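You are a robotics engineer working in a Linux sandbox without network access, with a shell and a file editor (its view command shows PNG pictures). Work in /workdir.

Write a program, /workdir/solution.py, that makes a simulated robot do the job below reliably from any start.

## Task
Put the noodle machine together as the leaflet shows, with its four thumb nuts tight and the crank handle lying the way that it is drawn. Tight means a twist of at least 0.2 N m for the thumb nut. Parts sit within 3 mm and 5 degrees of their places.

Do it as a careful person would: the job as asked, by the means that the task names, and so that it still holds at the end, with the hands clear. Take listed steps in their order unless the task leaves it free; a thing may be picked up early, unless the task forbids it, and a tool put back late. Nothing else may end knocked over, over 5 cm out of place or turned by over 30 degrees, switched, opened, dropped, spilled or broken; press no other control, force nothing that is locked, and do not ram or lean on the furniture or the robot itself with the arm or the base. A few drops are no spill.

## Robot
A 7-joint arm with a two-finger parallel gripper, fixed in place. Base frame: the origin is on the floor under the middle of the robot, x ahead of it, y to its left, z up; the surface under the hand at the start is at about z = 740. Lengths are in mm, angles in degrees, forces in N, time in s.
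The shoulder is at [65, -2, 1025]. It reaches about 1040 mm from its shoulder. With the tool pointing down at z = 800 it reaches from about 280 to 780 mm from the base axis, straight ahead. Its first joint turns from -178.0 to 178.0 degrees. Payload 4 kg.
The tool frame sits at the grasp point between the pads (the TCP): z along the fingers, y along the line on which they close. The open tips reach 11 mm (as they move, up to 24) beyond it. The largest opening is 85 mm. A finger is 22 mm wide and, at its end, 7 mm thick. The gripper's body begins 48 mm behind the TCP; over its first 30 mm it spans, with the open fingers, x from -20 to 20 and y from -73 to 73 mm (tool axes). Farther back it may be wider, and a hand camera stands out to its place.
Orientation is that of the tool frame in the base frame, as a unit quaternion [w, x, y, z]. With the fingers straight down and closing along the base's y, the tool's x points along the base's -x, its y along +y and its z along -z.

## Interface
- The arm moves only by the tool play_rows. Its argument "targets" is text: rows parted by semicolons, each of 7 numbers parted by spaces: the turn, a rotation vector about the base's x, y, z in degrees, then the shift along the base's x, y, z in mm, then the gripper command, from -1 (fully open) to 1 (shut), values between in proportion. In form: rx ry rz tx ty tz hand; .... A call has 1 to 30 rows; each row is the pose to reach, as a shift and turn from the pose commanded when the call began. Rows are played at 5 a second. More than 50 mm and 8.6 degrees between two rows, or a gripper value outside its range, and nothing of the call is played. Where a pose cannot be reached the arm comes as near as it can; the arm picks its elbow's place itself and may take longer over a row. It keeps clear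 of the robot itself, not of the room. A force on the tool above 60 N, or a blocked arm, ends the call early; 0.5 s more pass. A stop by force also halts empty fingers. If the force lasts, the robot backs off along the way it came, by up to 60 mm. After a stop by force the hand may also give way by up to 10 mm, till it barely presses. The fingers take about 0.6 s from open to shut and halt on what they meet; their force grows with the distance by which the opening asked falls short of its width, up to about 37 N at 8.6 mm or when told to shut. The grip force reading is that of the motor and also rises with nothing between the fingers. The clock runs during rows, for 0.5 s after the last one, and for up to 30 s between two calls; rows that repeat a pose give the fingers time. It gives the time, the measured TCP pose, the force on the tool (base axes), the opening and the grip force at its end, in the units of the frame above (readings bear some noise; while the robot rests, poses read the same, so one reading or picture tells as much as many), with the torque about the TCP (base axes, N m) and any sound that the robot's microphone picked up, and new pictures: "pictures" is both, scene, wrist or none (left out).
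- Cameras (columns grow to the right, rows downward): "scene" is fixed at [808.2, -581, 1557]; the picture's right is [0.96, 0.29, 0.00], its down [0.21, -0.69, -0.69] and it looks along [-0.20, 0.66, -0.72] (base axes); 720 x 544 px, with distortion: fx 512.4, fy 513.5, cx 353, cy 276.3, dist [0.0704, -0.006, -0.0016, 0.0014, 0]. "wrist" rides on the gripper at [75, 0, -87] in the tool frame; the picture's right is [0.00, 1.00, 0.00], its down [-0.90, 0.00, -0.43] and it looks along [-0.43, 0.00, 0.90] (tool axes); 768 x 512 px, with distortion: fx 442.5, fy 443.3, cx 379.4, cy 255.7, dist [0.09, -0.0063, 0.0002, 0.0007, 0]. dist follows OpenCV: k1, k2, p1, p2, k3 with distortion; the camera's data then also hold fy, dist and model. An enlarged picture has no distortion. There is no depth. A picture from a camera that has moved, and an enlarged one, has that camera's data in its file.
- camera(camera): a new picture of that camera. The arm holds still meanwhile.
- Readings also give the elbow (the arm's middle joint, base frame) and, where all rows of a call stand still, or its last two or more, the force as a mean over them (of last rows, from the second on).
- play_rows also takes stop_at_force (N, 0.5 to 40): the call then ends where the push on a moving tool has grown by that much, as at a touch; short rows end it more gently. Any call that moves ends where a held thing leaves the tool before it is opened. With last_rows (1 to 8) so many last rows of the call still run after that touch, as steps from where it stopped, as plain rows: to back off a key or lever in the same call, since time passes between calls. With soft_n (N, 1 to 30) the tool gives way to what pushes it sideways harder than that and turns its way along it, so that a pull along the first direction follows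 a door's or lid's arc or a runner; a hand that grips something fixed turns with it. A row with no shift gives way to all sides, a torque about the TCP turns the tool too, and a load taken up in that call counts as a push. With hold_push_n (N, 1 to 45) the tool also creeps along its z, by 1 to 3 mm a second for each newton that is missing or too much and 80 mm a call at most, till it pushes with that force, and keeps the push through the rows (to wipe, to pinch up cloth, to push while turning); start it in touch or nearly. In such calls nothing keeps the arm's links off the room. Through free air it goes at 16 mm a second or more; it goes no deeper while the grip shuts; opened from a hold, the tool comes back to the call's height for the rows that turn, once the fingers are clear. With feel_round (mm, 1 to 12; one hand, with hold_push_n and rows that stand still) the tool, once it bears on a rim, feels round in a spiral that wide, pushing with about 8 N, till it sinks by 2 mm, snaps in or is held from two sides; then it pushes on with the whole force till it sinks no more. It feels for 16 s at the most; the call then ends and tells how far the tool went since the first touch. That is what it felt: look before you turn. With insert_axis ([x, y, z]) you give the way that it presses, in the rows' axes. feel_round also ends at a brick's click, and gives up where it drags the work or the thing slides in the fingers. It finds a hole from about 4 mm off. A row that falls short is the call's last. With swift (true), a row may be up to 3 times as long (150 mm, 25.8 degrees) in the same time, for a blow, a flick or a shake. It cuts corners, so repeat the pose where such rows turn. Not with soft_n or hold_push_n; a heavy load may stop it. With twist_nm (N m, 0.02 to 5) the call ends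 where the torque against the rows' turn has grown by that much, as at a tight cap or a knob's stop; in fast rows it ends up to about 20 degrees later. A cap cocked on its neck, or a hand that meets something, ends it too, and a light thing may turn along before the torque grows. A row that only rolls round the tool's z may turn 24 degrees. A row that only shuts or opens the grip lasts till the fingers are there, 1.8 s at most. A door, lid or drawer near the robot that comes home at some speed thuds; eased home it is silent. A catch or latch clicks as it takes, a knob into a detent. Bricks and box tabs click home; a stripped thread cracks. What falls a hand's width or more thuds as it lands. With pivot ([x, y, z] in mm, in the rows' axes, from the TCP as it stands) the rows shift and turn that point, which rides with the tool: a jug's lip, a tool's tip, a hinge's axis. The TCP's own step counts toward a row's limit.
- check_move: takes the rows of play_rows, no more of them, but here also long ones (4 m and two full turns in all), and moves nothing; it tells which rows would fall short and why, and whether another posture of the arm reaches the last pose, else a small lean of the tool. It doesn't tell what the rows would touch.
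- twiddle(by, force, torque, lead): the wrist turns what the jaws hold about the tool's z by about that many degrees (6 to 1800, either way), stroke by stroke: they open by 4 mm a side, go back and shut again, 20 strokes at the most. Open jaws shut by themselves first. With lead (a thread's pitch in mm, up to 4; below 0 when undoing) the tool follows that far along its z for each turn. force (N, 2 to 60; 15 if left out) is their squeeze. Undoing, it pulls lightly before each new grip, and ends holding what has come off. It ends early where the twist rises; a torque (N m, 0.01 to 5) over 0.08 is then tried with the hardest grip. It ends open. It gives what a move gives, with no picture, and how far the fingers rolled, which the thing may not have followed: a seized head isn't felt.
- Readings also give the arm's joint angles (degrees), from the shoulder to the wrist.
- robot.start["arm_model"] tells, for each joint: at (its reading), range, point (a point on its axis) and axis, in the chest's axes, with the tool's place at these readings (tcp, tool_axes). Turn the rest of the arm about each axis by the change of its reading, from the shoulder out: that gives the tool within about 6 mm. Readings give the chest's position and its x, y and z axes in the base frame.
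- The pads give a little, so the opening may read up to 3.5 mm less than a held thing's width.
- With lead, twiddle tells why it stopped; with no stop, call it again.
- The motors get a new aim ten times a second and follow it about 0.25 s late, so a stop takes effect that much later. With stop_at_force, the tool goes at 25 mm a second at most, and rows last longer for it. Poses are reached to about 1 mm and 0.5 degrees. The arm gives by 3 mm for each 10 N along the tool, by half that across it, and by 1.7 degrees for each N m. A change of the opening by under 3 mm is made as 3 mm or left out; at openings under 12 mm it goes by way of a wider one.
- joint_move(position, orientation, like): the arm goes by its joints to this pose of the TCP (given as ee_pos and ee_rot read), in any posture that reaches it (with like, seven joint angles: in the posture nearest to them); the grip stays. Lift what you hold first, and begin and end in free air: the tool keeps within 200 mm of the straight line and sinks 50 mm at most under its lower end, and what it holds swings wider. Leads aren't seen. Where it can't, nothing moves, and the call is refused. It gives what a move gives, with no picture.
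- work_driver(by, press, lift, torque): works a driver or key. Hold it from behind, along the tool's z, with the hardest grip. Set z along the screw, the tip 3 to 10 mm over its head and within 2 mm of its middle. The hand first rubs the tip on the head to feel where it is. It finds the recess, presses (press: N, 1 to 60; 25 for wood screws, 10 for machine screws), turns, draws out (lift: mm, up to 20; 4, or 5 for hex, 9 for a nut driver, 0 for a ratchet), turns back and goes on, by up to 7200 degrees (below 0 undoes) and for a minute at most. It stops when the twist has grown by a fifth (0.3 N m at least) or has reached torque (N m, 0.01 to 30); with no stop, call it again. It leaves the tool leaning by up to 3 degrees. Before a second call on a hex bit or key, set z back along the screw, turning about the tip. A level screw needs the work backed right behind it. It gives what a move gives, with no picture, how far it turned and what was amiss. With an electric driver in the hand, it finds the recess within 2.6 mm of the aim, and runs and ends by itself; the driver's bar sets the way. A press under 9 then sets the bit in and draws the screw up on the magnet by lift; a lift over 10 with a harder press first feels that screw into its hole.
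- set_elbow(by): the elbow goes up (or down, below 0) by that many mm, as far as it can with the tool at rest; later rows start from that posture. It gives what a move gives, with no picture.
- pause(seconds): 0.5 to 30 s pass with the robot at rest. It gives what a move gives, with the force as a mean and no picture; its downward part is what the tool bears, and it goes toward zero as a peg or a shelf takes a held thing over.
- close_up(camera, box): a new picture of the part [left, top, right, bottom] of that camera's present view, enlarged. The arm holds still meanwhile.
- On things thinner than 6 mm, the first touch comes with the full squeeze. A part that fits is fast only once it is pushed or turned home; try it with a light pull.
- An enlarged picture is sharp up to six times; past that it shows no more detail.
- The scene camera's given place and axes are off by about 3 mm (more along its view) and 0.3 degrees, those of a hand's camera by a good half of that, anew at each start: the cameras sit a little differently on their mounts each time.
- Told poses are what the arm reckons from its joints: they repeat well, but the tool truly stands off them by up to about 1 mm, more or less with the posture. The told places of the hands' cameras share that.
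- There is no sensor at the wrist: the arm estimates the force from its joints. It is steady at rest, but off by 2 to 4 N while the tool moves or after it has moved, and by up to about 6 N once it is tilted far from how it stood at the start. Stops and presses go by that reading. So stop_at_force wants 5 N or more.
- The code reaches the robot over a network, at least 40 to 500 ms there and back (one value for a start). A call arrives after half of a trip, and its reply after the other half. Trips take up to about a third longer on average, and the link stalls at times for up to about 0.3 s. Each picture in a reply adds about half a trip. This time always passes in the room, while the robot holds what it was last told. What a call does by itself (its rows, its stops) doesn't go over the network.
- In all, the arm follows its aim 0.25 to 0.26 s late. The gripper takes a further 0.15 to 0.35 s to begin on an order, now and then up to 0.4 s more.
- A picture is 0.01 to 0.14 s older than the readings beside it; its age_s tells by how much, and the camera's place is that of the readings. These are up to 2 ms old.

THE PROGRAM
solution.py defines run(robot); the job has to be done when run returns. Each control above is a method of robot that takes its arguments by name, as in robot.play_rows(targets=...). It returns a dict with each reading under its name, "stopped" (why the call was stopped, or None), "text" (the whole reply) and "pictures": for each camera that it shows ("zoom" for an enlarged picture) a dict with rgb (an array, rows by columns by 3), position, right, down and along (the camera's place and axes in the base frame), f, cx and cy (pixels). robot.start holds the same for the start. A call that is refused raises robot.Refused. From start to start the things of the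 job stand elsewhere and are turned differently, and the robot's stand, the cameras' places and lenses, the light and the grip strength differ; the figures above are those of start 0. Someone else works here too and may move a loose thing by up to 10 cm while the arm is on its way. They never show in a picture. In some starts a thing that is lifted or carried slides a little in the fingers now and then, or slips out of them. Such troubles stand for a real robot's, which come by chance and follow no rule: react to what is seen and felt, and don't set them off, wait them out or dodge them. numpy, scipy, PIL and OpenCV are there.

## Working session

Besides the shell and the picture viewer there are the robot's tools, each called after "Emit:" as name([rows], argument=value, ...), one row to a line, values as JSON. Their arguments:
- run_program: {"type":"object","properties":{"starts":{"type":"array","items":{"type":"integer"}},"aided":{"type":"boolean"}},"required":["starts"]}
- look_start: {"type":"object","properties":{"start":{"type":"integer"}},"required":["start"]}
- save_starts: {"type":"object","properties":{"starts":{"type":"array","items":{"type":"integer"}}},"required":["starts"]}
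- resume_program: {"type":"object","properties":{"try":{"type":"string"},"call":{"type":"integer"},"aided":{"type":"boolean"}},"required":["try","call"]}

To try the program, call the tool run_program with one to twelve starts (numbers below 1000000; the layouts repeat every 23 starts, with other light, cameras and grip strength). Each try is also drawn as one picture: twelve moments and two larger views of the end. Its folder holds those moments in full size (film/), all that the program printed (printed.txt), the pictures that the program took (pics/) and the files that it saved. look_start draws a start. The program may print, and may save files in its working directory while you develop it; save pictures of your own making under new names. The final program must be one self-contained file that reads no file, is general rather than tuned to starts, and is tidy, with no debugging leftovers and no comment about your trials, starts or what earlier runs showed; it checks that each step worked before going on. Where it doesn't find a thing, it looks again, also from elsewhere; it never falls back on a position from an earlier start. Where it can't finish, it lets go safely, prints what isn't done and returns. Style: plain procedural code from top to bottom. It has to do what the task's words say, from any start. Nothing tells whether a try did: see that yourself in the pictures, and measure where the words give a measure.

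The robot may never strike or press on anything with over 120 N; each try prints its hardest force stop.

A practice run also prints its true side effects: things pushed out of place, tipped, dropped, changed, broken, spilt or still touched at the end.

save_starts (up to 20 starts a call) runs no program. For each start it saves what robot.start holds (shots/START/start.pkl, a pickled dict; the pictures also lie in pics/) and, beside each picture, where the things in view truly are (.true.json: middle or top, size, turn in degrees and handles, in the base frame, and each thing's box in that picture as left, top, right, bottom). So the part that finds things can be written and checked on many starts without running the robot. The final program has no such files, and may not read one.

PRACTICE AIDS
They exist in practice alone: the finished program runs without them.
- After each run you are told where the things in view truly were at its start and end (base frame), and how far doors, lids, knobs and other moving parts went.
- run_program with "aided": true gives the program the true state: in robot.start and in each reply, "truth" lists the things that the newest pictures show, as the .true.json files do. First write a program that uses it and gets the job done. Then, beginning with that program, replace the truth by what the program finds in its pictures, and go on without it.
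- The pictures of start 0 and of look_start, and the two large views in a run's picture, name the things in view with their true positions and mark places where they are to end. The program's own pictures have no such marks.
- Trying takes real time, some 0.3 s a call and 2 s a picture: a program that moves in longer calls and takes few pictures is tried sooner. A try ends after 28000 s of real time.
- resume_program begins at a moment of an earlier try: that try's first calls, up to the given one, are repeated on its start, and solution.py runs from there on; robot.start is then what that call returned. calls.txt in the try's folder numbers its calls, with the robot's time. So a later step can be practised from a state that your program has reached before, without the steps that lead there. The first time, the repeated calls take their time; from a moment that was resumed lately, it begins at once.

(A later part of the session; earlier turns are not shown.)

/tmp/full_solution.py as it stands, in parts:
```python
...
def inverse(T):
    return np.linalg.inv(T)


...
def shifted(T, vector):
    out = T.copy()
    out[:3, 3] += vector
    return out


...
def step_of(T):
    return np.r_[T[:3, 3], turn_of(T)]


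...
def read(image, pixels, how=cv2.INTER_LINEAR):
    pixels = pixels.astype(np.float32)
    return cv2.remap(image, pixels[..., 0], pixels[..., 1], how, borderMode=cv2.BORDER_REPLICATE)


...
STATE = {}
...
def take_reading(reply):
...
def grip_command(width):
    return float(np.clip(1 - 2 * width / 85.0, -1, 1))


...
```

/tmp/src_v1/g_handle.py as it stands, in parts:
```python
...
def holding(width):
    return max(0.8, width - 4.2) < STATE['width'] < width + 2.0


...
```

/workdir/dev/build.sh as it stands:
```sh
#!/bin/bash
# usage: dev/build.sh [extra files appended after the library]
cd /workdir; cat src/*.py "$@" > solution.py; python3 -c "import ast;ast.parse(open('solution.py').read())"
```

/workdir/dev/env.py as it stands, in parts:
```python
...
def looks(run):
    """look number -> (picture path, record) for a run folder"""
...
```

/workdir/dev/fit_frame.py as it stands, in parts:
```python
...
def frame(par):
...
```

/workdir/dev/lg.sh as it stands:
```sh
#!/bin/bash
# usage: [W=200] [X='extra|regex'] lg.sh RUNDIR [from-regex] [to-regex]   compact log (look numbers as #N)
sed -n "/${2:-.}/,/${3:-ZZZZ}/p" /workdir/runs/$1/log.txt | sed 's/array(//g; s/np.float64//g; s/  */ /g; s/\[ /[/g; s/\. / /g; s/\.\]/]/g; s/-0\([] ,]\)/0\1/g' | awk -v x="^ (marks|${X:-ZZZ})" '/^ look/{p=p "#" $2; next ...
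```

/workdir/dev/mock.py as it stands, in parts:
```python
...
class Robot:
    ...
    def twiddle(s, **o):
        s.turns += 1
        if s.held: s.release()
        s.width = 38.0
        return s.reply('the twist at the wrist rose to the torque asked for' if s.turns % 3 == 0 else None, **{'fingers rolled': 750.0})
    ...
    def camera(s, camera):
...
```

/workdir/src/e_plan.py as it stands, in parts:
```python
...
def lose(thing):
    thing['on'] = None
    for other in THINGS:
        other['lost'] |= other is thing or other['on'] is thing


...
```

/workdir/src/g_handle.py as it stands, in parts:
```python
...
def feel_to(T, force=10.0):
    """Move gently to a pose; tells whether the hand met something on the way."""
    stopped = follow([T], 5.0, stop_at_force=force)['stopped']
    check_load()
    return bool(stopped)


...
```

```bash
cd /workdir; grep -n twiddle -B1 runs/025_start83/calls.txt | head -20; grep -n twiddle -B1 runs/025_start50/calls.txt | sed -n 18,45p; ls runs/025_start83/ runs/025_start83/film; for r in runs/02[35]_*; do echo $r $(grep twiddle $r/log.txt | sed -E 's/.*\] (-?[0-9.]+) [0-9.]+ (.{4}).*/\1\2/' | tr '\n' ' '); done
```

```text
423-423 830.8 s play_rows
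424:424 893.4 s twiddle
425-425 894.9 s play_rows
426:426 967.4 s twiddle
427-427 968.4 s play_rows
428:428 1040.2 s twiddle
429-429 1041.7 s play_rows
430:430 1113.0 s twiddle
431-431 1114.6 s play_rows
432:432 1132.3 s twiddle
--
434-434 1135.6 s play_rows
435:435 1138.2 s twiddle
427:427 1231.3 s twiddle
428-428 1232.7 s play_rows
429:429 1304.5 s twiddle
430-430 1305.4 s play_rows
431:431 1367.1 s twiddle
432-432 1368.0 s play_rows
433:433 1385.8 s twiddle
--
435-435 1389.7 s play_rows
436:436 1452.7 s twiddle
437-437 1454.0 s play_rows
438:438 1523.2 s twiddle
439-439 1524.5 s play_rows
440:440 1594.8 s twiddle
441-441 1595.6 s play_rows
442:442 1638.6 s twiddle
--
523-523 1755.3 s play_rows
524:524 1819.9 s twiddle
525-525 1820.8 s play_rows
526:526 1892.5 s twiddle
527-527 1893.9 s play_rows
528:528 1934.7 s twiddle
runs/025_start83/:
calls.txt
film
film.png
log.txt
pics
printed.txt
solution.py
state00.pkl
state01.pkl
state02.pkl
state03.pkl
state04.pkl
state05.pkl
state06.pkl
state07.pkl
state08.pkl
state09.pkl
state10.pkl
state11.pkl

runs/025_start83/film:
00_0s.png
01_74s.png
02_176s.png
03_280s.png
04_593s.png
05_967s.png
06_1392s.png
07_1728s.png
08_2378s.png
09_2939s.png
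10_3804s.png
11_4098s.png
runs/023_start55 810.0None 720.0None 641.0the 920.0None 720.0None 720.0None 720.0None 180.0it t 930.0None 900.0None 320.0it t 800.0None 900.0None 603.0None 178.0it t
runs/023_start60
runs/023_start61 900.0None 900.0None 373.0the 890.0None 720.0None 553.0the 830.0None 900.0None 440.0the 900.0None 900.0None 373.0the
runs/023_start62 810.0None 900.0None 478.0the 790.0None 900.0None 476.0the 800.0None 720.0None 711.0None 2.0the 820.0None 890.0None 450.0the
runs/023_start67 1010.0None 900.0None 476.0None 2.0the 860.0None 900.0None 454.0None 553.0the 970.0None 900.0None 720.0None 22.0the 820.0None 900.0None 505.0None 149.0the
runs/023_start68 820.0None 890.0None 450.0the 800.0None 900.0None 476.0the 790.0None 900.0None 451.0the 780.0None 900.0None 476.0the
runs/025_start46 810.0None 900.0None 450.0the 800.0None 720.0None 656.0the 810.0None 900.0None 450.0the 920.0None 900.0None 322.0the
runs/025_start47 820.0None 890.0None 450.0the 890.0None 900.0None 373.0the 790.0None 900.0None 476.0the 900.0None 900.0None 373.0the
runs/025_start48 910.0None 720.0None 553.0the 900.0None 900.0None 373.0the 920.0None 720.0None 502.0the 790.0None 900.0None 476.0the
runs/025_start49 900.0None 900.0None 603.0None 660.0None 540.0None 720.0None 548.0it t 800.0None 900.0None 720.0None 238.0the 830.0None 900.0None 598.0it t 910.0None 900.0None 327.0the
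runs/025_start50 910.0None 720.0None 557.0None 378.0the 900.0None 900.0None 424.0the 920.0None 900.0None 420.0None 0.0the -760.0None -720.0None -720.0None -204.0it t 950.0None 900.0None 322.0the
runs/025_start51 840.0None 900.0None 480.0None 348.0None 349.0None 283.0the 830.0None 890.0None 480.0None 2.0the 810.0None 900.0None 571.0None 508.0the 800.0None 900.0None 503.0the
runs/025_start52 830.0None 900.0None 667.0None 29.0the 910.0None 900.0None 597.0None 348.0None 180.0the 810.0None 900.0None 506.0None 320.0None 29.0the 920.0None 900.0None 361.0the
runs/025_start63 910.0None 720.0None 541.0the 900.0None 720.0None 553.0the 920.0None 720.0None 502.0the 910.0None 720.0None 552.0the
runs/025_start64 930.0None 900.0None 322.0the 800.0None 720.0None 630.0the 810.0None 900.0None 505.0None 2.0the 800.0None 900.0None 451.0the
runs/025_start65 820.0None 900.0None 444.0the 810.0None 900.0None 436.0the 810.0None 900.0None 752.0None 561.0None 587.0None 635.0None 790.0None 255.0the 910.0None 900.0None 428.0the
runs/025_start66 920.0None 900.0None 479.0None 229.0the 910.0None 900.0None 373.0the 820.0None 900.0None 440.0the 800.0None 900.0None 451.0the
runs/025_start83 910.0None 890.0None 731.0None 350.0None 0.0the 0.0the
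```

```bash
cd /workdir; cat > /tmp/x_tw.py <<'E'


def run(robot):
    STATE.update(robot=robot, grip=grip_command(36), held=None, shoulder=np.array(robot.start['chest position']) + [60, 0, 0])
    take_reading(robot.start)
    home = STATE['tool'].copy()
    print(robot.start['text'])
    for k in range(2):
        reply = take_reading(robot.twiddle(by=1800, torque=0.35, lead=1.0, force=20))
        print(reply['text'], '\n', np.round(step_of(inverse(home) @ STATE['tool']), 1))
        robot.camera(camera='wrist')
        if k == 0:
            feel_to(shifted(STATE['tool'], home[:3, 3] - STATE['tool'][:3, 3]))
            print(STATE['reply']['text'])
E
dev/build.sh /tmp/x_tw.py
```

```text
(no output)
```

Emit:
resume_program(try="025_start50", call=430)

```text
start 50: the program ran to its end; ended at 1386 s after 5 calls; force stops 0; side effects: none; picture: runs/026_start50/film.png
truly, at the start (base frame, mm): noodle machine frame middle [535.0, 341.0, 806.0], turned -45.0 degrees; bearing block middle [489.0, 117.0, 759.0], turned 117.0 degrees; bearing block middle [656.0, 27.0, 759.0], turned 33.0 degrees; bearing block middle [692.0, -101.0, 759.0], turned -120.0 degrees; bearing block middle [669.0, -35.0, 759.0], turned 108.0 degrees; smooth roller middle [199.0, 460.0, 764.0], turned 34.0 degrees; ribbed roller middle [309.0, 535.0, 762.0], turned -147.0 degrees; clamp bar middle [654.0, 153.0, 745.0], turned -94.0 degrees; smooth roller middle [257.0, 497.0, 764.0], turned 34.0 degrees; ribbed roller middle [356.0, 566.0, 762.0], turned -147.0 degrees; clamp bar middle [922.0, 42.0, 745.0], turned 105.0 degrees; noodle catcher middle [772.0, 96.0, 758.0], turned -45.0 degrees; finger guard middle [587.0, 642.0, 752.0], turned 140.0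 degrees; feed chute middle [834.0, 163.0, 752.0], turned -45.0 degrees; crank handle middle [705.0, 249.0, 749.0], turned -131.0 degrees; thumb nut middle [479.0, 176.0, 747.0], turned -169.0 degrees
truly, at the end (base frame, mm): noodle machine frame middle [535.0, 340.0, 806.0], turned -45.0 degrees; bearing block middle [585.0, 307.0, 830.0], turned 135.0 degrees; bearing block middle [583.0, 308.0, 791.0], turned 135.0 degrees; bearing block middle [477.0, 414.0, 791.0], turned -45.0 degrees; bearing block middle [477.0, 414.0, 830.0], turned 135.0 degrees; smooth roller middle [534.0, 358.0, 798.0], turned 46.0 degrees; ribbed roller middle [472.0, 302.0, 788.0], turned -135.0 degrees; clamp bar middle [478.0, 414.0, 856.0], turned 135.0 degrees; smooth roller middle [535.0, 356.0, 837.0], turned 45.0 degrees; ribbed roller middle [489.0, 320.0, 788.0], turned 45.0 degrees; clamp bar middle [584.0, 308.0, 856.0], turned 135.0 degrees; noodle catcher middle [474.0, 304.0, 772.0], turned -45.0 degrees; finger guard middle [587.0, 642.0, 752.0], turned 140.0 degrees; feed chute middle [834.0, 163.0, 752.0], turned -45.0 degrees; crank handle middle [705.0, 249.0, 749.0], turned -131.0 degrees; thumb nut middle [495.0, 431.0, 868.0], turned 140.0 degrees
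time: 1305.4
ee_pos: [565.3, 290.4, 889.8]
ee_rot: [0.009, -0.207, 0.978, -0.002]
force: [-0.7, 0.2, -0.7]
wrist_torque: [-0.1, -0.32, -0.26]
grip_width: 37.7
gripper_force: 0.0
joint angles: [48.8, 47.2, 37.8, 71.6, -28.3, 69.3, -166.9]
elbow: [270.2, 230.0, 1307.9]
joints allow a turn about the tool's z of: [20.0, -360.0]
chest position: [0.2, 0.1, 1024.8]
chest axes: [[1.0, 0.0, 0.0], [0.0, 1.0, 0.0], [0.0, 0.0, 1.0]]
time: 1367.1
ee_pos: [566.6, 290.0, 889.3]
ee_rot: [0.01, 0.075, 0.997, 0.003]
force: [0.0, -0.1, -0.7]
mean force: [-0.09, -0.19, -0.47]
wrist_torque: [-0.09, 0.0, -0.32]
grip_width: 37.7
gripper_force: 0.1
joint angles: [61.9, 77.1, 104.0, 72.2, -82.0, 105.9, -175.5]
elbow: [266.1, 357.1, 1112.9]
chest position: [0.2, 0.1, 1024.8]
chest axes: [[1.0, 0.0, 0.0], [0.0, 1.0, 0.0], [0.0, 0.0, 1.0]]
fingers rolled: 420.0
strokes: 6 
 [-1.  -0.9  0.5 -0.3 -0.1 32.5]
time: 1368.3
ee_pos: [564.8, 291.0, 889.0]
ee_rot: [0.01, 0.075, 0.997, 0.003]
force: [0.3, -0.2, -0.8]
wrist_torque: [0.03, -0.04, -0.32]
grip_width: 37.7
gripper_force: 0.1
joint angles: [62.2, 77.1, 104.0, 72.5, -81.9, 105.9, -175.5]
elbow: [264.0, 358.1, 1113.2]
joints allow a turn about the tool's z of: [0.0, -360.0]
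chest position: [0.2, 0.1, 1024.8]
chest axes: [[1.0, 0.0, 0.0], [0.0, 1.0, 0.0], [0.0, 0.0, 1.0]]
time: 1386.1
ee_pos: [542.3, 297.9, 876.7]
ee_rot: [-0.008, 0.997, -0.076, 0.007]
force: [0.2, 0.2, 0.8]
mean force: [0.17, 0.2, 0.79]
wrist_torque: [-0.05, -0.03, -0.34]
grip_width: 0.0
gripper_force: 21.1
joint angles: [64.9, 61.6, 77.1, 77.6, -60.4, 84.2, -0.5]
elbow: [227.9, 333.0, 1220.2]
chest position: [0.2, 0.1, 1024.8]
chest axes: [[1.0, 0.0, 0.0], [0.0, 1.0, 0.0], [0.0, 0.0, 1.0]]
fingers rolled: 0.0
strokes: 0
stopped: the grip shut on nothing 
 [ 1.820e+01  1.630e+01  1.270e+01 -1.000e-01 -1.200e+00 -1.474e+02]
```

```bash
cd /workdir
W=210 dev/lg.sh 025_start47 "STEP feed chute" | head -120
```

```text
STEP feed chute (0, 72, 70) staging False cost 8.6 drop 10 opening 24 width 4.0 lean 31 [897 115 740] [0 0 1] -> [0 0 1] t=1479
#100 rival [0.2 0.4 0 ] [0 0 1] 0.69
 sight feed chute [0 -0.5 0.1 0 0 -0.2] 0.69
 down False [-0.2 -0.2 0.2 0.1 0.1 0 ]
 closed 4.0 27.8 [-0.4 0.7 -0.7 0 0.1 -0.2] [0.8, 1.8, 1.6] t=1496.6
#101 gripped [0.5 0.1 0.8 -0.1 -0.1 0.3] 0.57
 low route: 23 steps, rise 0, heights [45, 45, 45, 71, 113, 113, 121, 180]
#102 load [([-0.1, 0.2, -0.1, 0 , 0 , 0.2]), 0.68), ([-0.2, 0.2, -0.3, 0 , -0.4, 0.2]), 0.68)]
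 frame [0 0 -0.01 0 0 0 ] 0.0
TROUBLE Trouble('the frame is not where it was') t=1505 
 low route: 5 steps, rise 0, heights [180, 130]
 drive stopped in row 9: the force on the tool passed its limit at 70 N (the readings are from after the stop); the commanded pose is now the measured one [62.8 4.8] [4 43 -34 90 2 23 41]
TROUBLE Trouble('the arm was stopped on its way') t=1508 
 low route: 3 steps, rise 0, heights [163]
 drive None [16.6 1.9] [4 44 -34 91 3 25 43]
TROUBLE Trouble('the arm was stopped on its way') t=1510 
 low route: 2 steps, rise 0, heights [151]
 drive None [8.3 2.3] [3 44 -34 92 3 24 43]
TROUBLE Trouble('the arm was stopped on its way') t=1512 
 low route: 2 steps, rise 0, heights [151]
 drive None [4 0.8] [3 43 -35 91 3 27 43]
#103 load [([-0.1, 0.1, 0 , 0 , 0.1, 0.1]), 0.1), ([2.8, 0.2, -3.2, 0 , -5.7, 0 ]), 0.13)]
 set down True [5 -5 123.1]
TROUBLE Trouble('something is in the way on the table') t=1518 
 low route: 15 steps, rise 0, heights [155, 105, 54, 50, 49]
 drive stopped in row 10: the force on the tool passed its limit at 87 N (the readings are from after the stop); the commanded pose is now the measured one [128.4 86.9] [30 42 -5 84 0 30 3]
TROUBLE Trouble('the arm was stopped on its way') t=1521 
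 low route: 7 steps, rise 0, heights [124, 74, 46]
 drive stopped in row 7: the force on the tool passed its limit at 72 N (the readings are from after the stop); the commanded pose is now the measured one [77.6 27.9] [44 42 10 88 -2 24 -20]
TROUBLE Trouble('the arm was stopped on its way') t=1524 
 low route: 4 steps, rise 0, heights [122, 72]
 drive stopped in row 7: the arm was blocked (hand on something outside); the commanded pose is now the measured one [42.9 3.8] [65 51 36 85 -5 27 -53]
 SLIPPED 0.0 4.0 [613 376 843] t=1527.0 False
TROUBLE Trouble('the feed chute slipped out of the fingers') t=1527 
#104#105#106 review cradle [0.5 -1.4 0.1 0 0 -0.2] 0.48
 find frame [(588, 319, -53, 0.22), (610, 336, -53, 0.15), (596, 325, -53, 0.14), (593, 279, 128, 0.11), (473, 236, 136, 0.07)]
 fallen feed chute [(0.17, 359, 137, 752, 1.0, 'table'), (0.17, 383, 538, 752, 1.0, 'table'), (0.16, 387, 110, 752, 1.0, 'table'), (0.15, 649, 363, 825, 1.0, 'askew'), (0.15, 649, 363, 825, 1.0, 'askew')]
 review crank handle [0.6 0 0 0 0 -0.3] 0.41
#107#108#109#110#111#112 find feed chute [(450, 44, 135, 0.25), (500, -5, 135, 0.24), (348, 675, 45, 0.21), (475, 19, 135, 0.21), (366, 694, 45, 0.18)]
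#113#114 closely feed chute [453 41 752] 1.0 [0.19 0.21]
#115#116 closely feed chute [499 -5 752] 1.0 [0.19 0.23]
#117#118 closely feed chute [343 674 752] 1.0 [0.16 0.05]
#119#120 closely feed chute [474 19 752] 1.0 [0.2 0.2]
#121#122#123#124#125#126 find feed chute [(744, 697, 135, 0.17), (677, 764, 135, 0.17), (794, 647, 135, 0.14), (500, -6, 135, 0.14), (575, 775, 135, 0.08)]
STEP feed chute (0, 72, 70) staging False cost 2.1 drop 0 opening 24 width 4.0 lean 8 [383 538 740] [0 0 1] -> [0 0 1] t=1636
#127 rival [-10.8 -76.1 0 ] [0 0 1] 0.24
 sight feed chute [-44 63.1 0 0 0 0.4] 0.24
#128 rival [6.4 -6.3 0.2] [0 0 1] 0.24
 sight feed chute [-5.1 0.4 0 0 0 0 ] 0.26
STEP feed chute (0, 72, 70) staging True cost 2.8 drop 0 opening 84 width 64.0 lean 8 [375 458 740] [0 0 1] -> [0 0 1] t=1648
#129 rival [-9.7 -44.6 0.1] [0 0 1] 0.16
 sight feed chute [3.1 -0.9 0 0 0 -0.1] 0.21
 down False [0.2 0.4 0.2 -0.1 0.3 -0.1]
 closed 50.4 0.7 [0.7 -0.2 -1.6 -0.1 -0.4 0 ] [-0.1, 0.2, 3.6] t=1674.5
TROUBLE Trouble('the fingers missed the feed chute') t=1676 
#130#131#132 review cradle [-1.7 5.4 0.1 0 0 -1.3] 0.31
 fallen feed chute [(0.2, 216, 300, 771, 0.8, 'askew'), (0.19, 217, 298, 770, 0.8, 'askew'), (0.18, 226, 270, 752, 1.0, 'table'), (0.18, 190, 307, 752, 1.0, 'table'), (0.18, 288, 209, 752, 1.0, 'table')]
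#133#134#135#136#137#138 find feed chute [(500, -6, 135, 0.18), (450, 44, 135, 0.18), (368, 696, 45, 0.18), (473, 21, 135, 0.15), (348, 676, 45, 0.15)]
#139#140#141#142#143#144 find feed chute [(423, 71, 135, 0.21), (401, 94, 135, 0.2), (743, 699, 135, 0.17), (499, -6, 135, 0.15), (453, 41, 135, 0.15)]
#145#146 closely feed chute [419 74 752] 1.0 [0.15 0.27]
#147#148 closely feed chute [402 91 752] 1.0 [0.16 0.27]
STEP feed chute (0, 72, 70) staging True cost 3.4 drop 0 opening 24 width 4.0 lean 41 [211 294 762] [0 0.7 0.8] -> [0 0 1] t=1762
#149 sight feed chute [-0.4 1.9 3.3 6 -1.2 0.1] 0.05
TROUBLE Trouble('the feed chute is not where it was') t=1779 
#150#151#152 review cradle [0 0.4 0 0 0 0 ] 0.32
 fallen feed chute [(0.32, 397, 497, 752, 1.0, 'table'), (0.31, 411, 484, 752, 1.0, 'table'), (0.26, 319, 396, 752, 1.0, 'table'), (0.15, 351, 399, 752, 1.0, 'table'), (0.15, 351, 428, 783, 1.0, 'askew')]
#153#154#155#156#157#158 find feed chute [(367, 694, 45, 0.18), (500, -5, 135, 0.16), (450, 45, 135, 0.16), (349, 676, 45, 0.15), (473, 21, 135, 0.14)]
#159#160#161#162#163#164 find feed chute [(743, 698, 135, 0.17), (500, -5, 135, 0.15), (399, 96, 135, 0.14), (594, 756, 135, 0.1), (575, 775, 135, 0.09)]
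STEP feed chute (0, 72, 70) staging False cost 2.1 drop 0 opening 24 width 4.0 lean 8 [397 497 740] [0 0 1] -> [0 0 1] t=1839
#165 sight feed chute [-0.2 -0.1 0 0 0 0.1] 0.12
TROUBLE Trouble('the feed chute is not where it was') t=1848 
#166#167#168 review cradle [0 -0.3 0.1 0 0 0 ] 0.3
 fallen feed chute [(0.3, 329, 654, 757, 1.0, 'askew'), (0.17, 643, 363, 833, 1.0, 'askew'), (0.17, 643, 363, 833, 1.0, 'askew'), (0.17, 185, 312, 752, 1.0, 'table'), (0.16, 253, 244, 752, 1.0, 'table')]
#169#170#171#172#173#174 find feed chute [(366, 693, 45, 0.18), (450, 45, 135, 0.15), (499, -5, 135, 0.15), (348, 674, 45, 0.14), (473, 21, 135, 0.13)]
#175#176#177#178#179#180 find feed chute [(744, 697, 135, 0.17), (677, 764, 135, 0.17), (794, 647, 135, 0.15), (499, -5, 135, 0.14), (575, 774, 135, 0.09)]
STEP feed chute (0, 72, 70) staging True cost 3.1 drop 0 opening 84 width 64.0 lean 11 [328 656 745] [0 0.1 1 ] -> [0 0 1] t=1911
#181 sight feed chute [0.4 -0.1 4.5 9 0.3 0.1] 0.12
TROUBLE Trouble('the feed chute is not where it was') t=1926 
#182#183#184 review cradle [-0.4 0.1 0 0 0 0 ] 0.3
 fallen feed chute [(0.17, 524, 762, 752, 1.0, 'table'), (0.16, 304, 614, 771, 0.8, 'askew'), (0.15, 181, 490, 769, 0.8, 'askew'), (0.15, 180, 489, 770, 0.8, 'askew'), (0.15, 181, 490, 769, 0.8, 'askew')]
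#185#186#187#188#189#190 find feed chute [(499, -5, 135, 0.18), (367, 694, 45, 0.18), (450, 45, 135, 0.18), (473, 21, 135, 0.16), (349, 676, 45, 0.15)]
#191#192#193#194#195#196 find feed chute [(744, 698, 135, 0.17), (450, 45, 135, 0.15), (499, -5, 135, 0.15), (399, 96, 135, 0.14), (575, 775, 135, 0.09)]
TROUBLE Trouble('the feed chute is not to be found') t=1989 
#197#198#199 review cradle [0.1 -0.2 0 0 0 0 ] 0.3
 fallen feed chute [(0.18, 518, 756, 752, 1.0, 'table'), (0.17, 523, 761, 752, 1.0, 'table'), (0.15, 181, 491, 770, 0.8, 'askew'), (0.15, 181, 491, 770, 0.8, 'askew'), (0.15, 181, 490, 770, 0.8, 'askew')]
#200#201#202#203#204#205 find feed chute [(369, 696, 45, 0.18), (499, -5, 135, 0.16), (449, 45, 135, 0.16), (348, 676, 45, 0.15), (473, 21, 135, 0.14)]
#206#207#208#209#210#211 find feed chute [(744, 698, 135, 0.17), (677, 765, 135, 0.17), (499, -5, 135, 0.14), (794, 647, 135, 0.14), (577, 773, 135, 0.08)]
TROUBLE Trouble('the feed chute is not to be found') t=2057 
#212#213#214 review cradle [0 0 -0.1 0 0 0 ] 0.31
 fallen feed chute [(0.17, 524, 762, 752, 1.0, 'table'), (0.16, 602, 841, 752, 1.0, 'table'), (0.16, 181, 490, 769, 0.8, 'askew'), (0.15, 181, 490, 769, 0.8, 'askew'), (0.15, 180, 489, 769, 0.8, 'askew')]
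#215#216#217#218#219#220 find feed chute [(368, 696, 45, 0.19), (500, -6, 135, 0.16), (450, 44, 135, 0.16), (348, 675, 45, 0.15), (473, 21, 135, 0.14)]
#221#222#223#224#225#226 find feed chute [(743, 698, 135, 0.18), (720, 721, 135, 0.17), (793, 648, 135, 0.15), (398, 96, 135, 0.14), (500, -6, 135, 0.13)]
TROUBLE Trouble('the feed chute is not to be found') t=2124 
#227#228#229 review cradle [-0.1 0 0.1 0 0 0 ] 0.31
 fallen feed chute [(0.19, 518, 756, 752, 1.0, 'table'), (0.18, 524, 762, 752, 1.0, 'table'), (0.16, 312, 622, 771, 0.8, 'askew'), (0.16, 181, 490, 769, 0.8, 'askew'), (0.16, 181, 490, 769, 0.8, 'askew')]
#230#231#232#233#234#235 find feed chute [(366, 693, 45, 0.18), (500, -6, 135, 0.18), (450, 44, 135, 0.17), (348, 675, 45, 0.15), (473, 21, 135, 0.15)]
#236#237#238#239#240#241 find feed chute [(743, 697, 135, 0.18), (499, -5, 135, 0.14), (398, 96, 135, 0.14), (594, 756, 135, 0.1), (575, 775, 135, 0.09)]
TROUBLE Trouble('the feed chute is not to be found') t=2193 
#242#243#244 review cradle [0.1 0 0.1 0 0 0 ] 0.3
 fallen feed chute [(0.19, 526, 764, 752, 1.0, 'table'), (0.15, 180, 489, 769, 0.8, 'askew'), (0.15, 181, 490, 769, 0.8, 'askew'), (0.15, 181, 490, 769, 0.8, 'askew'), (0.14, 599, 839, 752, 1.0, 'table')]
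#245#246#247#248#249#250 find feed chute [(333, 162, 135, 0.2), (450, 44, 135, 0.18), (367, 694, 45, 0.18), (500, -5, 135, 0.18), (474, 21, 135, 0.16)]
#251#252 closely feed chute [331 163 752] 1.0 [0.16 0.17]
#253#254#255#256#257#258 find feed chute [(743, 698, 135, 0.18), (398, 96, 135, 0.15), (500, -5, 135, 0.15), (451, 44, 135, 0.15), (594, 756, 135, 0.1)]
TROUBLE Trouble('the feed chute is not to be found') t=2268 
#259#260#261 review cradle [-0.2 0 -0.1 0 0 0 ] 0.3
 fallen feed chute [(0.17, 526, 764, 752, 1.0, 'table'), (0.16, 296, 606, 771, 0.8, 'askew'), (0.16, 312, 622, 771, 0.8, 'askew'), (0.16, 601, 841, 752, 1.0, 'table'), (0.15, 182, 491, 770, 0.8, 'askew')]
#262#263#264#265#266#267 find feed chute [(367, 694, 45, 0.18), (449, 45, 135, 0.17), (499, -5, 135, 0.17), (473, 21, 135, 0.15), (349, 676, 45, 0.15)]
#268#269#270#271#272#273 find feed chute [(743, 698, 135, 0.18), (449, 45, 135, 0.15), (499, -5, 135, 0.15), (594, 757, 135, 0.1), (575, 775, 135, 0.09)]
TROUBLE Trouble('the feed chute is not to be found') t=2336 
#274#275#276 review cradle [0.2 0 0 0 0 0 ] 0.31
 fallen feed chute [(0.18, 524, 762, 752, 1.0, 'table'), (0.16, 602, 841, 752, 1.0, 'table'), (0.16, 181, 490, 770, 0.8, 'askew'), (0.15, 181, 490, 769, 0.8, 'askew'), (0.15, 181, 490, 769, 0.8, 'askew')]
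#277#278#279#280#281#282 find feed chute [(368, 696, 45, 0.19), (450, 44, 135, 0.16), (348, 675, 45, 0.15), (500, -5, 135, 0.15), (473, 21, 135, 0.14)]
#283#284#285#286#287#288 find feed chute [(677, 763, 135, 0.17), (744, 697, 135, 0.17), (496, -2, 135, 0.13), (593, 756, 135, 0.09), (575, 775, 135, 0.09)]
TROUBLE Trouble('the feed chute is not to be found') t=2408 
```

View /workdir/runs/025_start47/film.png

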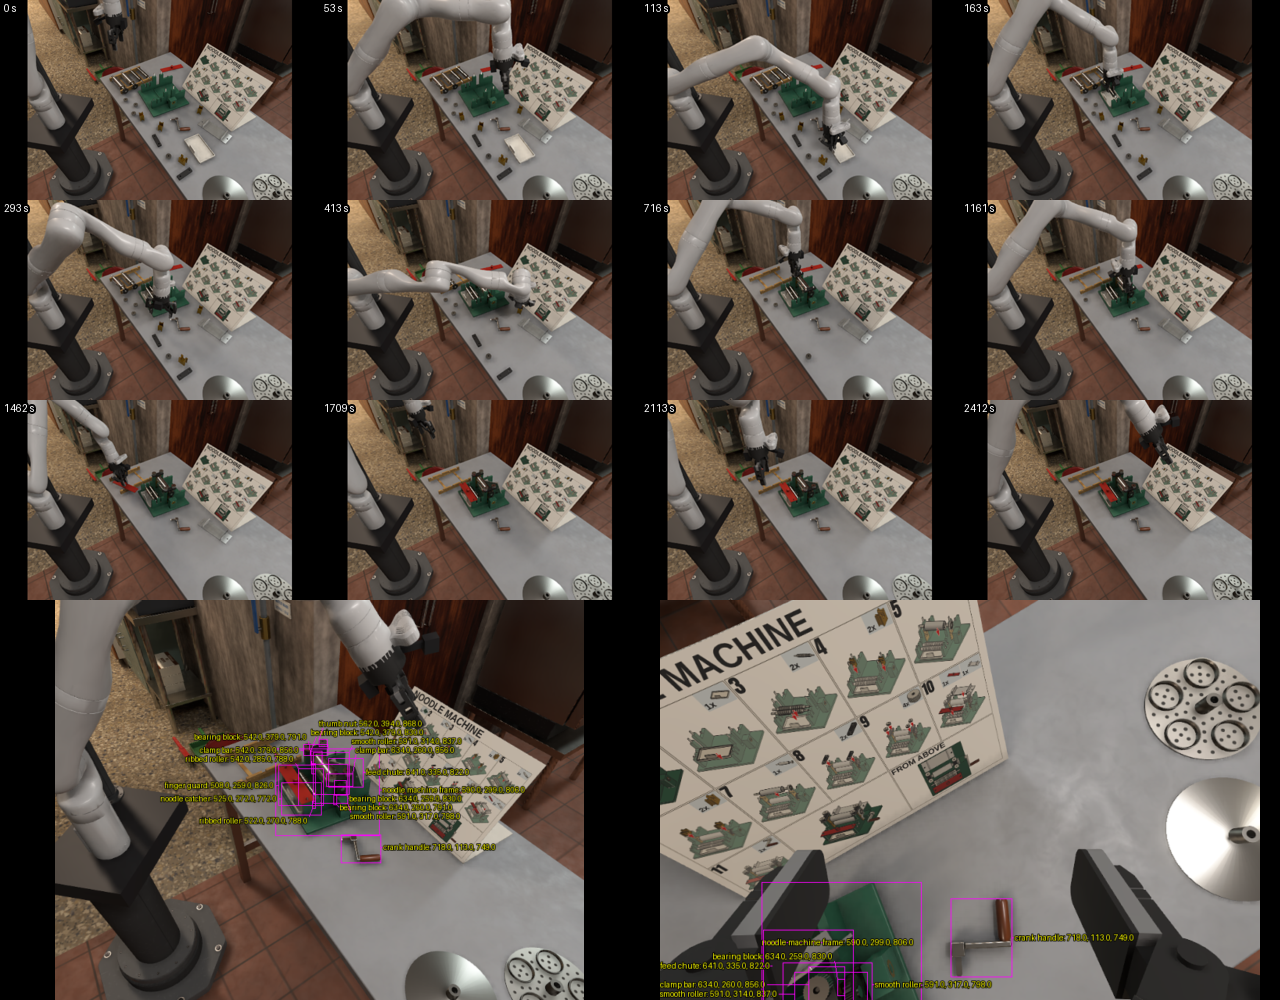

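```bash
cd /workdir; export OMP_NUM_THREADS=1 OPENBLAS_NUM_THREADS=1
cat > /tmp/v.py <<'E'
exec(open('/workdir/dev/env.py').read())
L=looks('025_start47')
ims=[cv2.imread(L[n][0]) for n in (101,102)]
cv2.imwrite('/tmp/v.png', np.hstack(ims))
E
python3 /tmp/v.py; for r in runs/02[35]_*; do echo $r $(sed -n '/STEP feed/,/STEP crank/p' $r/log.txt | grep -E "^STEP feed|  frame" | head -6| sed -E 's/STEP feed.*staging (\w+) cost ([0-9.]+) drop ([0-9]+).*width ([0-9.]+) lean ([0-9]+).*/| \1 c\2 d\3 w\4 l\5:/; s/.*\] ([0-9.]+)$/\1/' | tr '\n' ' '); done; cat runs/02[35]_*/log.txt | grep "^  frame" | awk '{print $NF}' | sort -n | head -20 | tr '\n' ' '
```

```text
runs/023_start55 | False c2.1 d0 w4.0 l8: 0.46 0.32 0.43
runs/023_start60
runs/023_start61 | False c3.8 d0 w4.0 l24: 0.6 0.58 0.61
runs/023_start62 | False c2.5 d0 w4.0 l16: 0.54 0.57 0.54
runs/023_start67 | True c5.2 d0 w64.0 l47: | False c2.1 d0 w4.0 l8: 0.58 0.5 0.53
runs/023_start68 | True c4.3 d0 w64.0 l39: | False c2.2 d0 w4.0 l8: 0.52 0.51 0.52 0.48
runs/025_start46 | False c2.9 d0 w4.0 l23: 0.61 0.62 0.61
runs/025_start47 | False c8.6 d10 w4.0 l31: 0.0 | False c2.1 d0 w4.0 l8: | True c2.8 d0 w64.0 l8: | True c3.4 d0 w4.0 l41: | False c2.1 d0 w4.0 l8:
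runs/025_start48 | False c2.5 d0 w4.0 l16: 0.55 0.56 0.57
runs/025_start49 | False c2.1 d0 w4.0 l8: 0.48 0.41 0.43 0.44
runs/025_start50
runs/025_start51 | False c2.4 d0 w4.0 l16: 0.42 0.47 0.44 0.48 0.45
runs/025_start52 | True c3.7 d0 w4.0 l31: | False c2.1 d0 w4.0 l8: 0.52 0.39 0.49
runs/025_start63 | False c2.7 d0 w4.0 l24: 0.54 0.57 0.57
runs/025_start64 | True c3.6 d0 w64.0 l32: | False c2.1 d0 w4.0 l8: 0.51 0.45 0.45 0.41
runs/025_start65 | False c2.1 d0 w4.0 l8: 0.51 0.47 0.47 0.49 0.47
runs/025_start66 | False c2.1 d0 w4.0 l8: 0.42 0.38 0.4
runs/025_start83
0.0 0.32 0.34 0.34 0.35 0.35 0.36 0.36 0.36 0.36 0.36 0.36 0.36 0.37 0.37 0.37 0.37 0.37 0.37 0.37 
```

View /tmp/v.png

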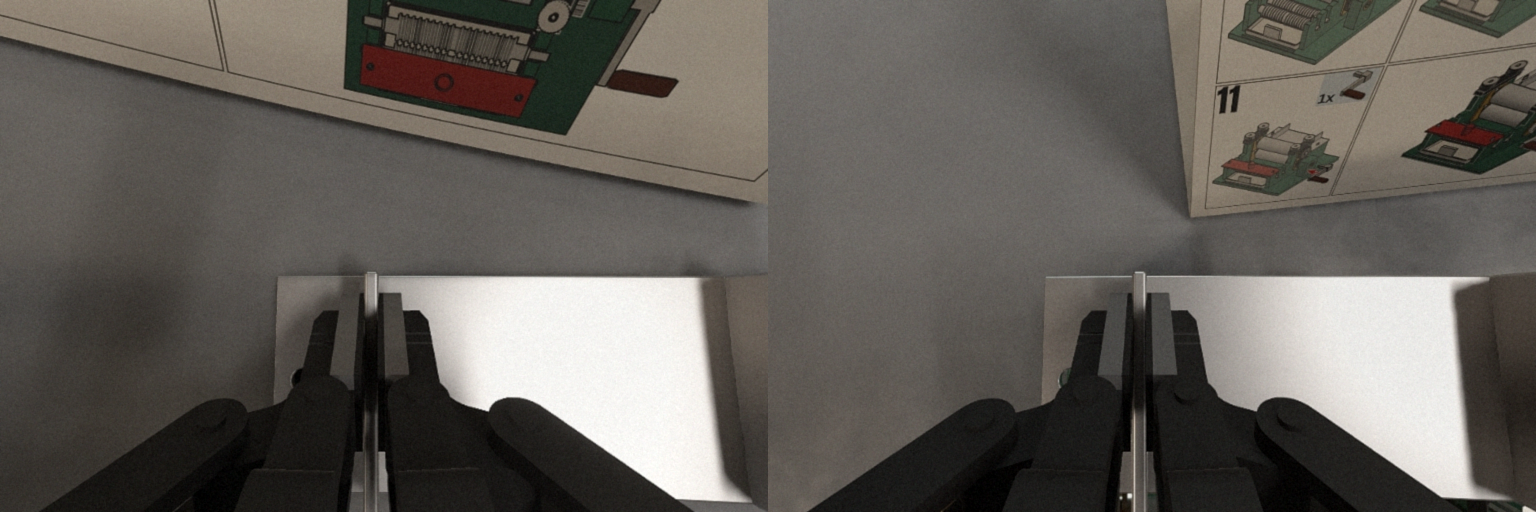

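```bash
cd /workdir; cat runs/02[035]_*/log.txt | grep "^STEP" | grep "staging False" | sed -E 's/STEP ([a-z ]+) \(.*\) staging False cost ([0-9.]+) drop ([0-9]+).*lean ([0-9]+).*/\1|\2|\3|\4/' | awk -F'|' '$2>5 || $3>3' | sort | uniq -c | sort -k2,3 | awk '{printf "%s; ", $0} END {print ""}' | sed 's/  */ /g'; echo; W=200 dev/lg.sh 025_start83 "STEP catcher" "STEP ribbed" | head -60
```

```text
 23 bearing block|6.2|15|0; 5 bearing block|6.3|15|8; 2 clamp bar|2.5|6|16; 1 clamp bar|3.8|6|32; 1 clamp bar|4.4|6|32; 1 clamp bar|4.5|6|32; 1 feed chute|8.6|10|31; 11 ribbed roller|4.3|10|0; 1 ribbed roller|4.5|10|0; 1 ribbed roller|4.5|10|7; 2 ribbed roller|4.5|10|8; 2 ribbed roller|5.2|10|7; 5 ribbed roller|5.6|15|0; 1 ribbed roller|5.6|15|8; 

STEP catcher (0, -79.5, 14) staging True cost 14.4 drop 0 opening 22 width 2.5 lean 40 [956 40 740] [0 0 1] -> [0 0 1] t=92
#18 rival [1.1 -2.4 -0.5] [0 0 1] 0.63
 sight catcher [2.6 0.5 -0.4 0 0 0 ] 0.64
 down False [0.2 -0.4 0 0.1 0 0.3]
 closed 2.9 22.6 [0.5 -0.8 -0.1 -0.1 -0.3 0.2] [-0.4, -1.1, 1.8] t=114.2
#19 gripped [-0.4 -0.1 0.3 -0.1 0.3 0 ] 0.68
 low route: 11 steps, rise 0, heights [43, 45, 45, 81]
#20 load [([-0.1, -0.1, 0.1, 0 , 0.5, 0.1]), 0.72), ([-0.2, -0.1, -0.5, 0 , 0.8, 0.1]), 0.73)]
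 set down False [1.1 0.8 1.5]
STEP catcher (0, -79.5, 14) staging False cost 0.7 drop 0 opening 24 width 4.8 lean 24 [864 80 740] [0 0 1] -> [0 0 1] t=126
#21 rival [1.7 0.7 -0.6] [0 0 1] 0.69
 sight catcher [-1.2 1.2 -0.5 0 0 0.5] 0.64
 down False [-0.7 0.3 0.1 -0.1 0 0 ]
 closed 4.8 25.1 [-0.9 0.8 0.3 0.4 -0.2 -0.3] [-0.8, -0.6, -0.6] t=141.3
#22 gripped [0.5 0.2 -0.3 -0.3 0.2 0 ] 0.63
 low route: 39 steps, rise 0, heights [94, 79, 81, 83, 73, 75, 94, 95, 97, 97, 74, 102, 163]
#23 load [([0.2, 0.2, 0.1, 0 , 0 , 0 ]), 0.7), ([0.3, 0.2, 0.1, 0 , 0.1, 0 ]), 0.7)]
 frame [-0.36 -0.23 -0.26 0 0 -0.02] 0.65
TROUBLE Trouble('something is in the way over the frame') t=163 
 low route: 40 steps, rise 0, heights [186, 139, 84, 103, 103, 102, 97, 91, 78, 74, 88, 87, 82, 59]
#24 load [([0 , -0.3, -0.6, 0 , 0.3, 0 ]), 0.41), ([-1.8, -0.3, 3.1, -0.1, 6.5, 0.1]), 0.73)]
 set down False [0.4 0.4 -0.2]
#25#26#27 review frame [0.3 0.1 0.1 0 0 0 ] 0.52
 review cradle [0.2 -0.1 0.1 0 0 0 ] 0.64
 review crank handle [0.4 -0.2 0 0 0 0.1] 0.44
 review thumb nut [-0.2 0 0 0 0 -0.3] 0.54
 review thumb nut [-0.3 0.1 0 0 0 -0.1] 0.54
 review smooth roller [0 0 0 0 0 0] 0.47
 review ribbed roller [-0.3 0 0 0 0 0 ] 0.31
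STEP catcher (0, -79.5, 14) staging False cost 1.4 drop 0 opening 24 width 4.8 lean 32 [880 96 740] [0 0 1] -> [0 0 1] t=197
#28 rival [5 0.7 -0.2] [0 0 1] 0.75
 sight catcher [4.9 -1 -0.2 0 0 -0.4] 0.75
 down False [0.4 0.7 0 -0.1 -0.2 -0.2]
 closed 4.8 24.1 [0 0.4 0.3 -0.1 -0.1 0.1] [0.2, -0.6, -1.7] t=216.0
#29 gripped [-0.6 0.7 -0.5 0.1 0.1 -0.1] 0.67
 low route: 40 steps, rise 0, heights [61, 83, 89, 91, 73, 80, 89, 98, 104, 107, 107, 88, 140, 188]
#30 load [([0.2, -0.1, -0.9, -0.1, 1.5, 0.1]), 0.56), ([-0.7, -0.2, -5.4, 0 , 2.4, -0.2]), 0.68)]
 frame [-0.45 0.32 -0.04 0 0 0.01] 0.66
#31 load [([0.1, -0.3, -1.2, -0.1, 1.7, 0.1]), 0.38), ([-0.6, -0.3, -4.7, -0.1, 4.6, 0.1]), 0.53)]
 frame [0.01 -0.05 0.28 0 0 0.02] 0.67
#32 load [([-0.1, -0.5, -4.2, -0.3, 4.4, 0.2]), 0.57), ([0.1, -0.5, -4.1, -0.3, 4.6, 0.1]), 0.58)]
 frame [0.09 -0.22 0.47 0 0 0 ] 0.64
 placed False [0.7 -0.1 0.1] [-0.7, -1.0, 3.9]
#33 frame [0.13 -0.14 -0.45 0 0 -0.02] 0.6
 check [-0.1 0 -0.2 -0.1 0.2 -0.3] 0.65 misfit 0.08
STEP ribbed roller (0, -83, 48) staging False cost 0.0 drop 0 opening 44 width 24.4 lean 0 [353 487 762] [0 0 1] -> [0 0 1] t=254
```

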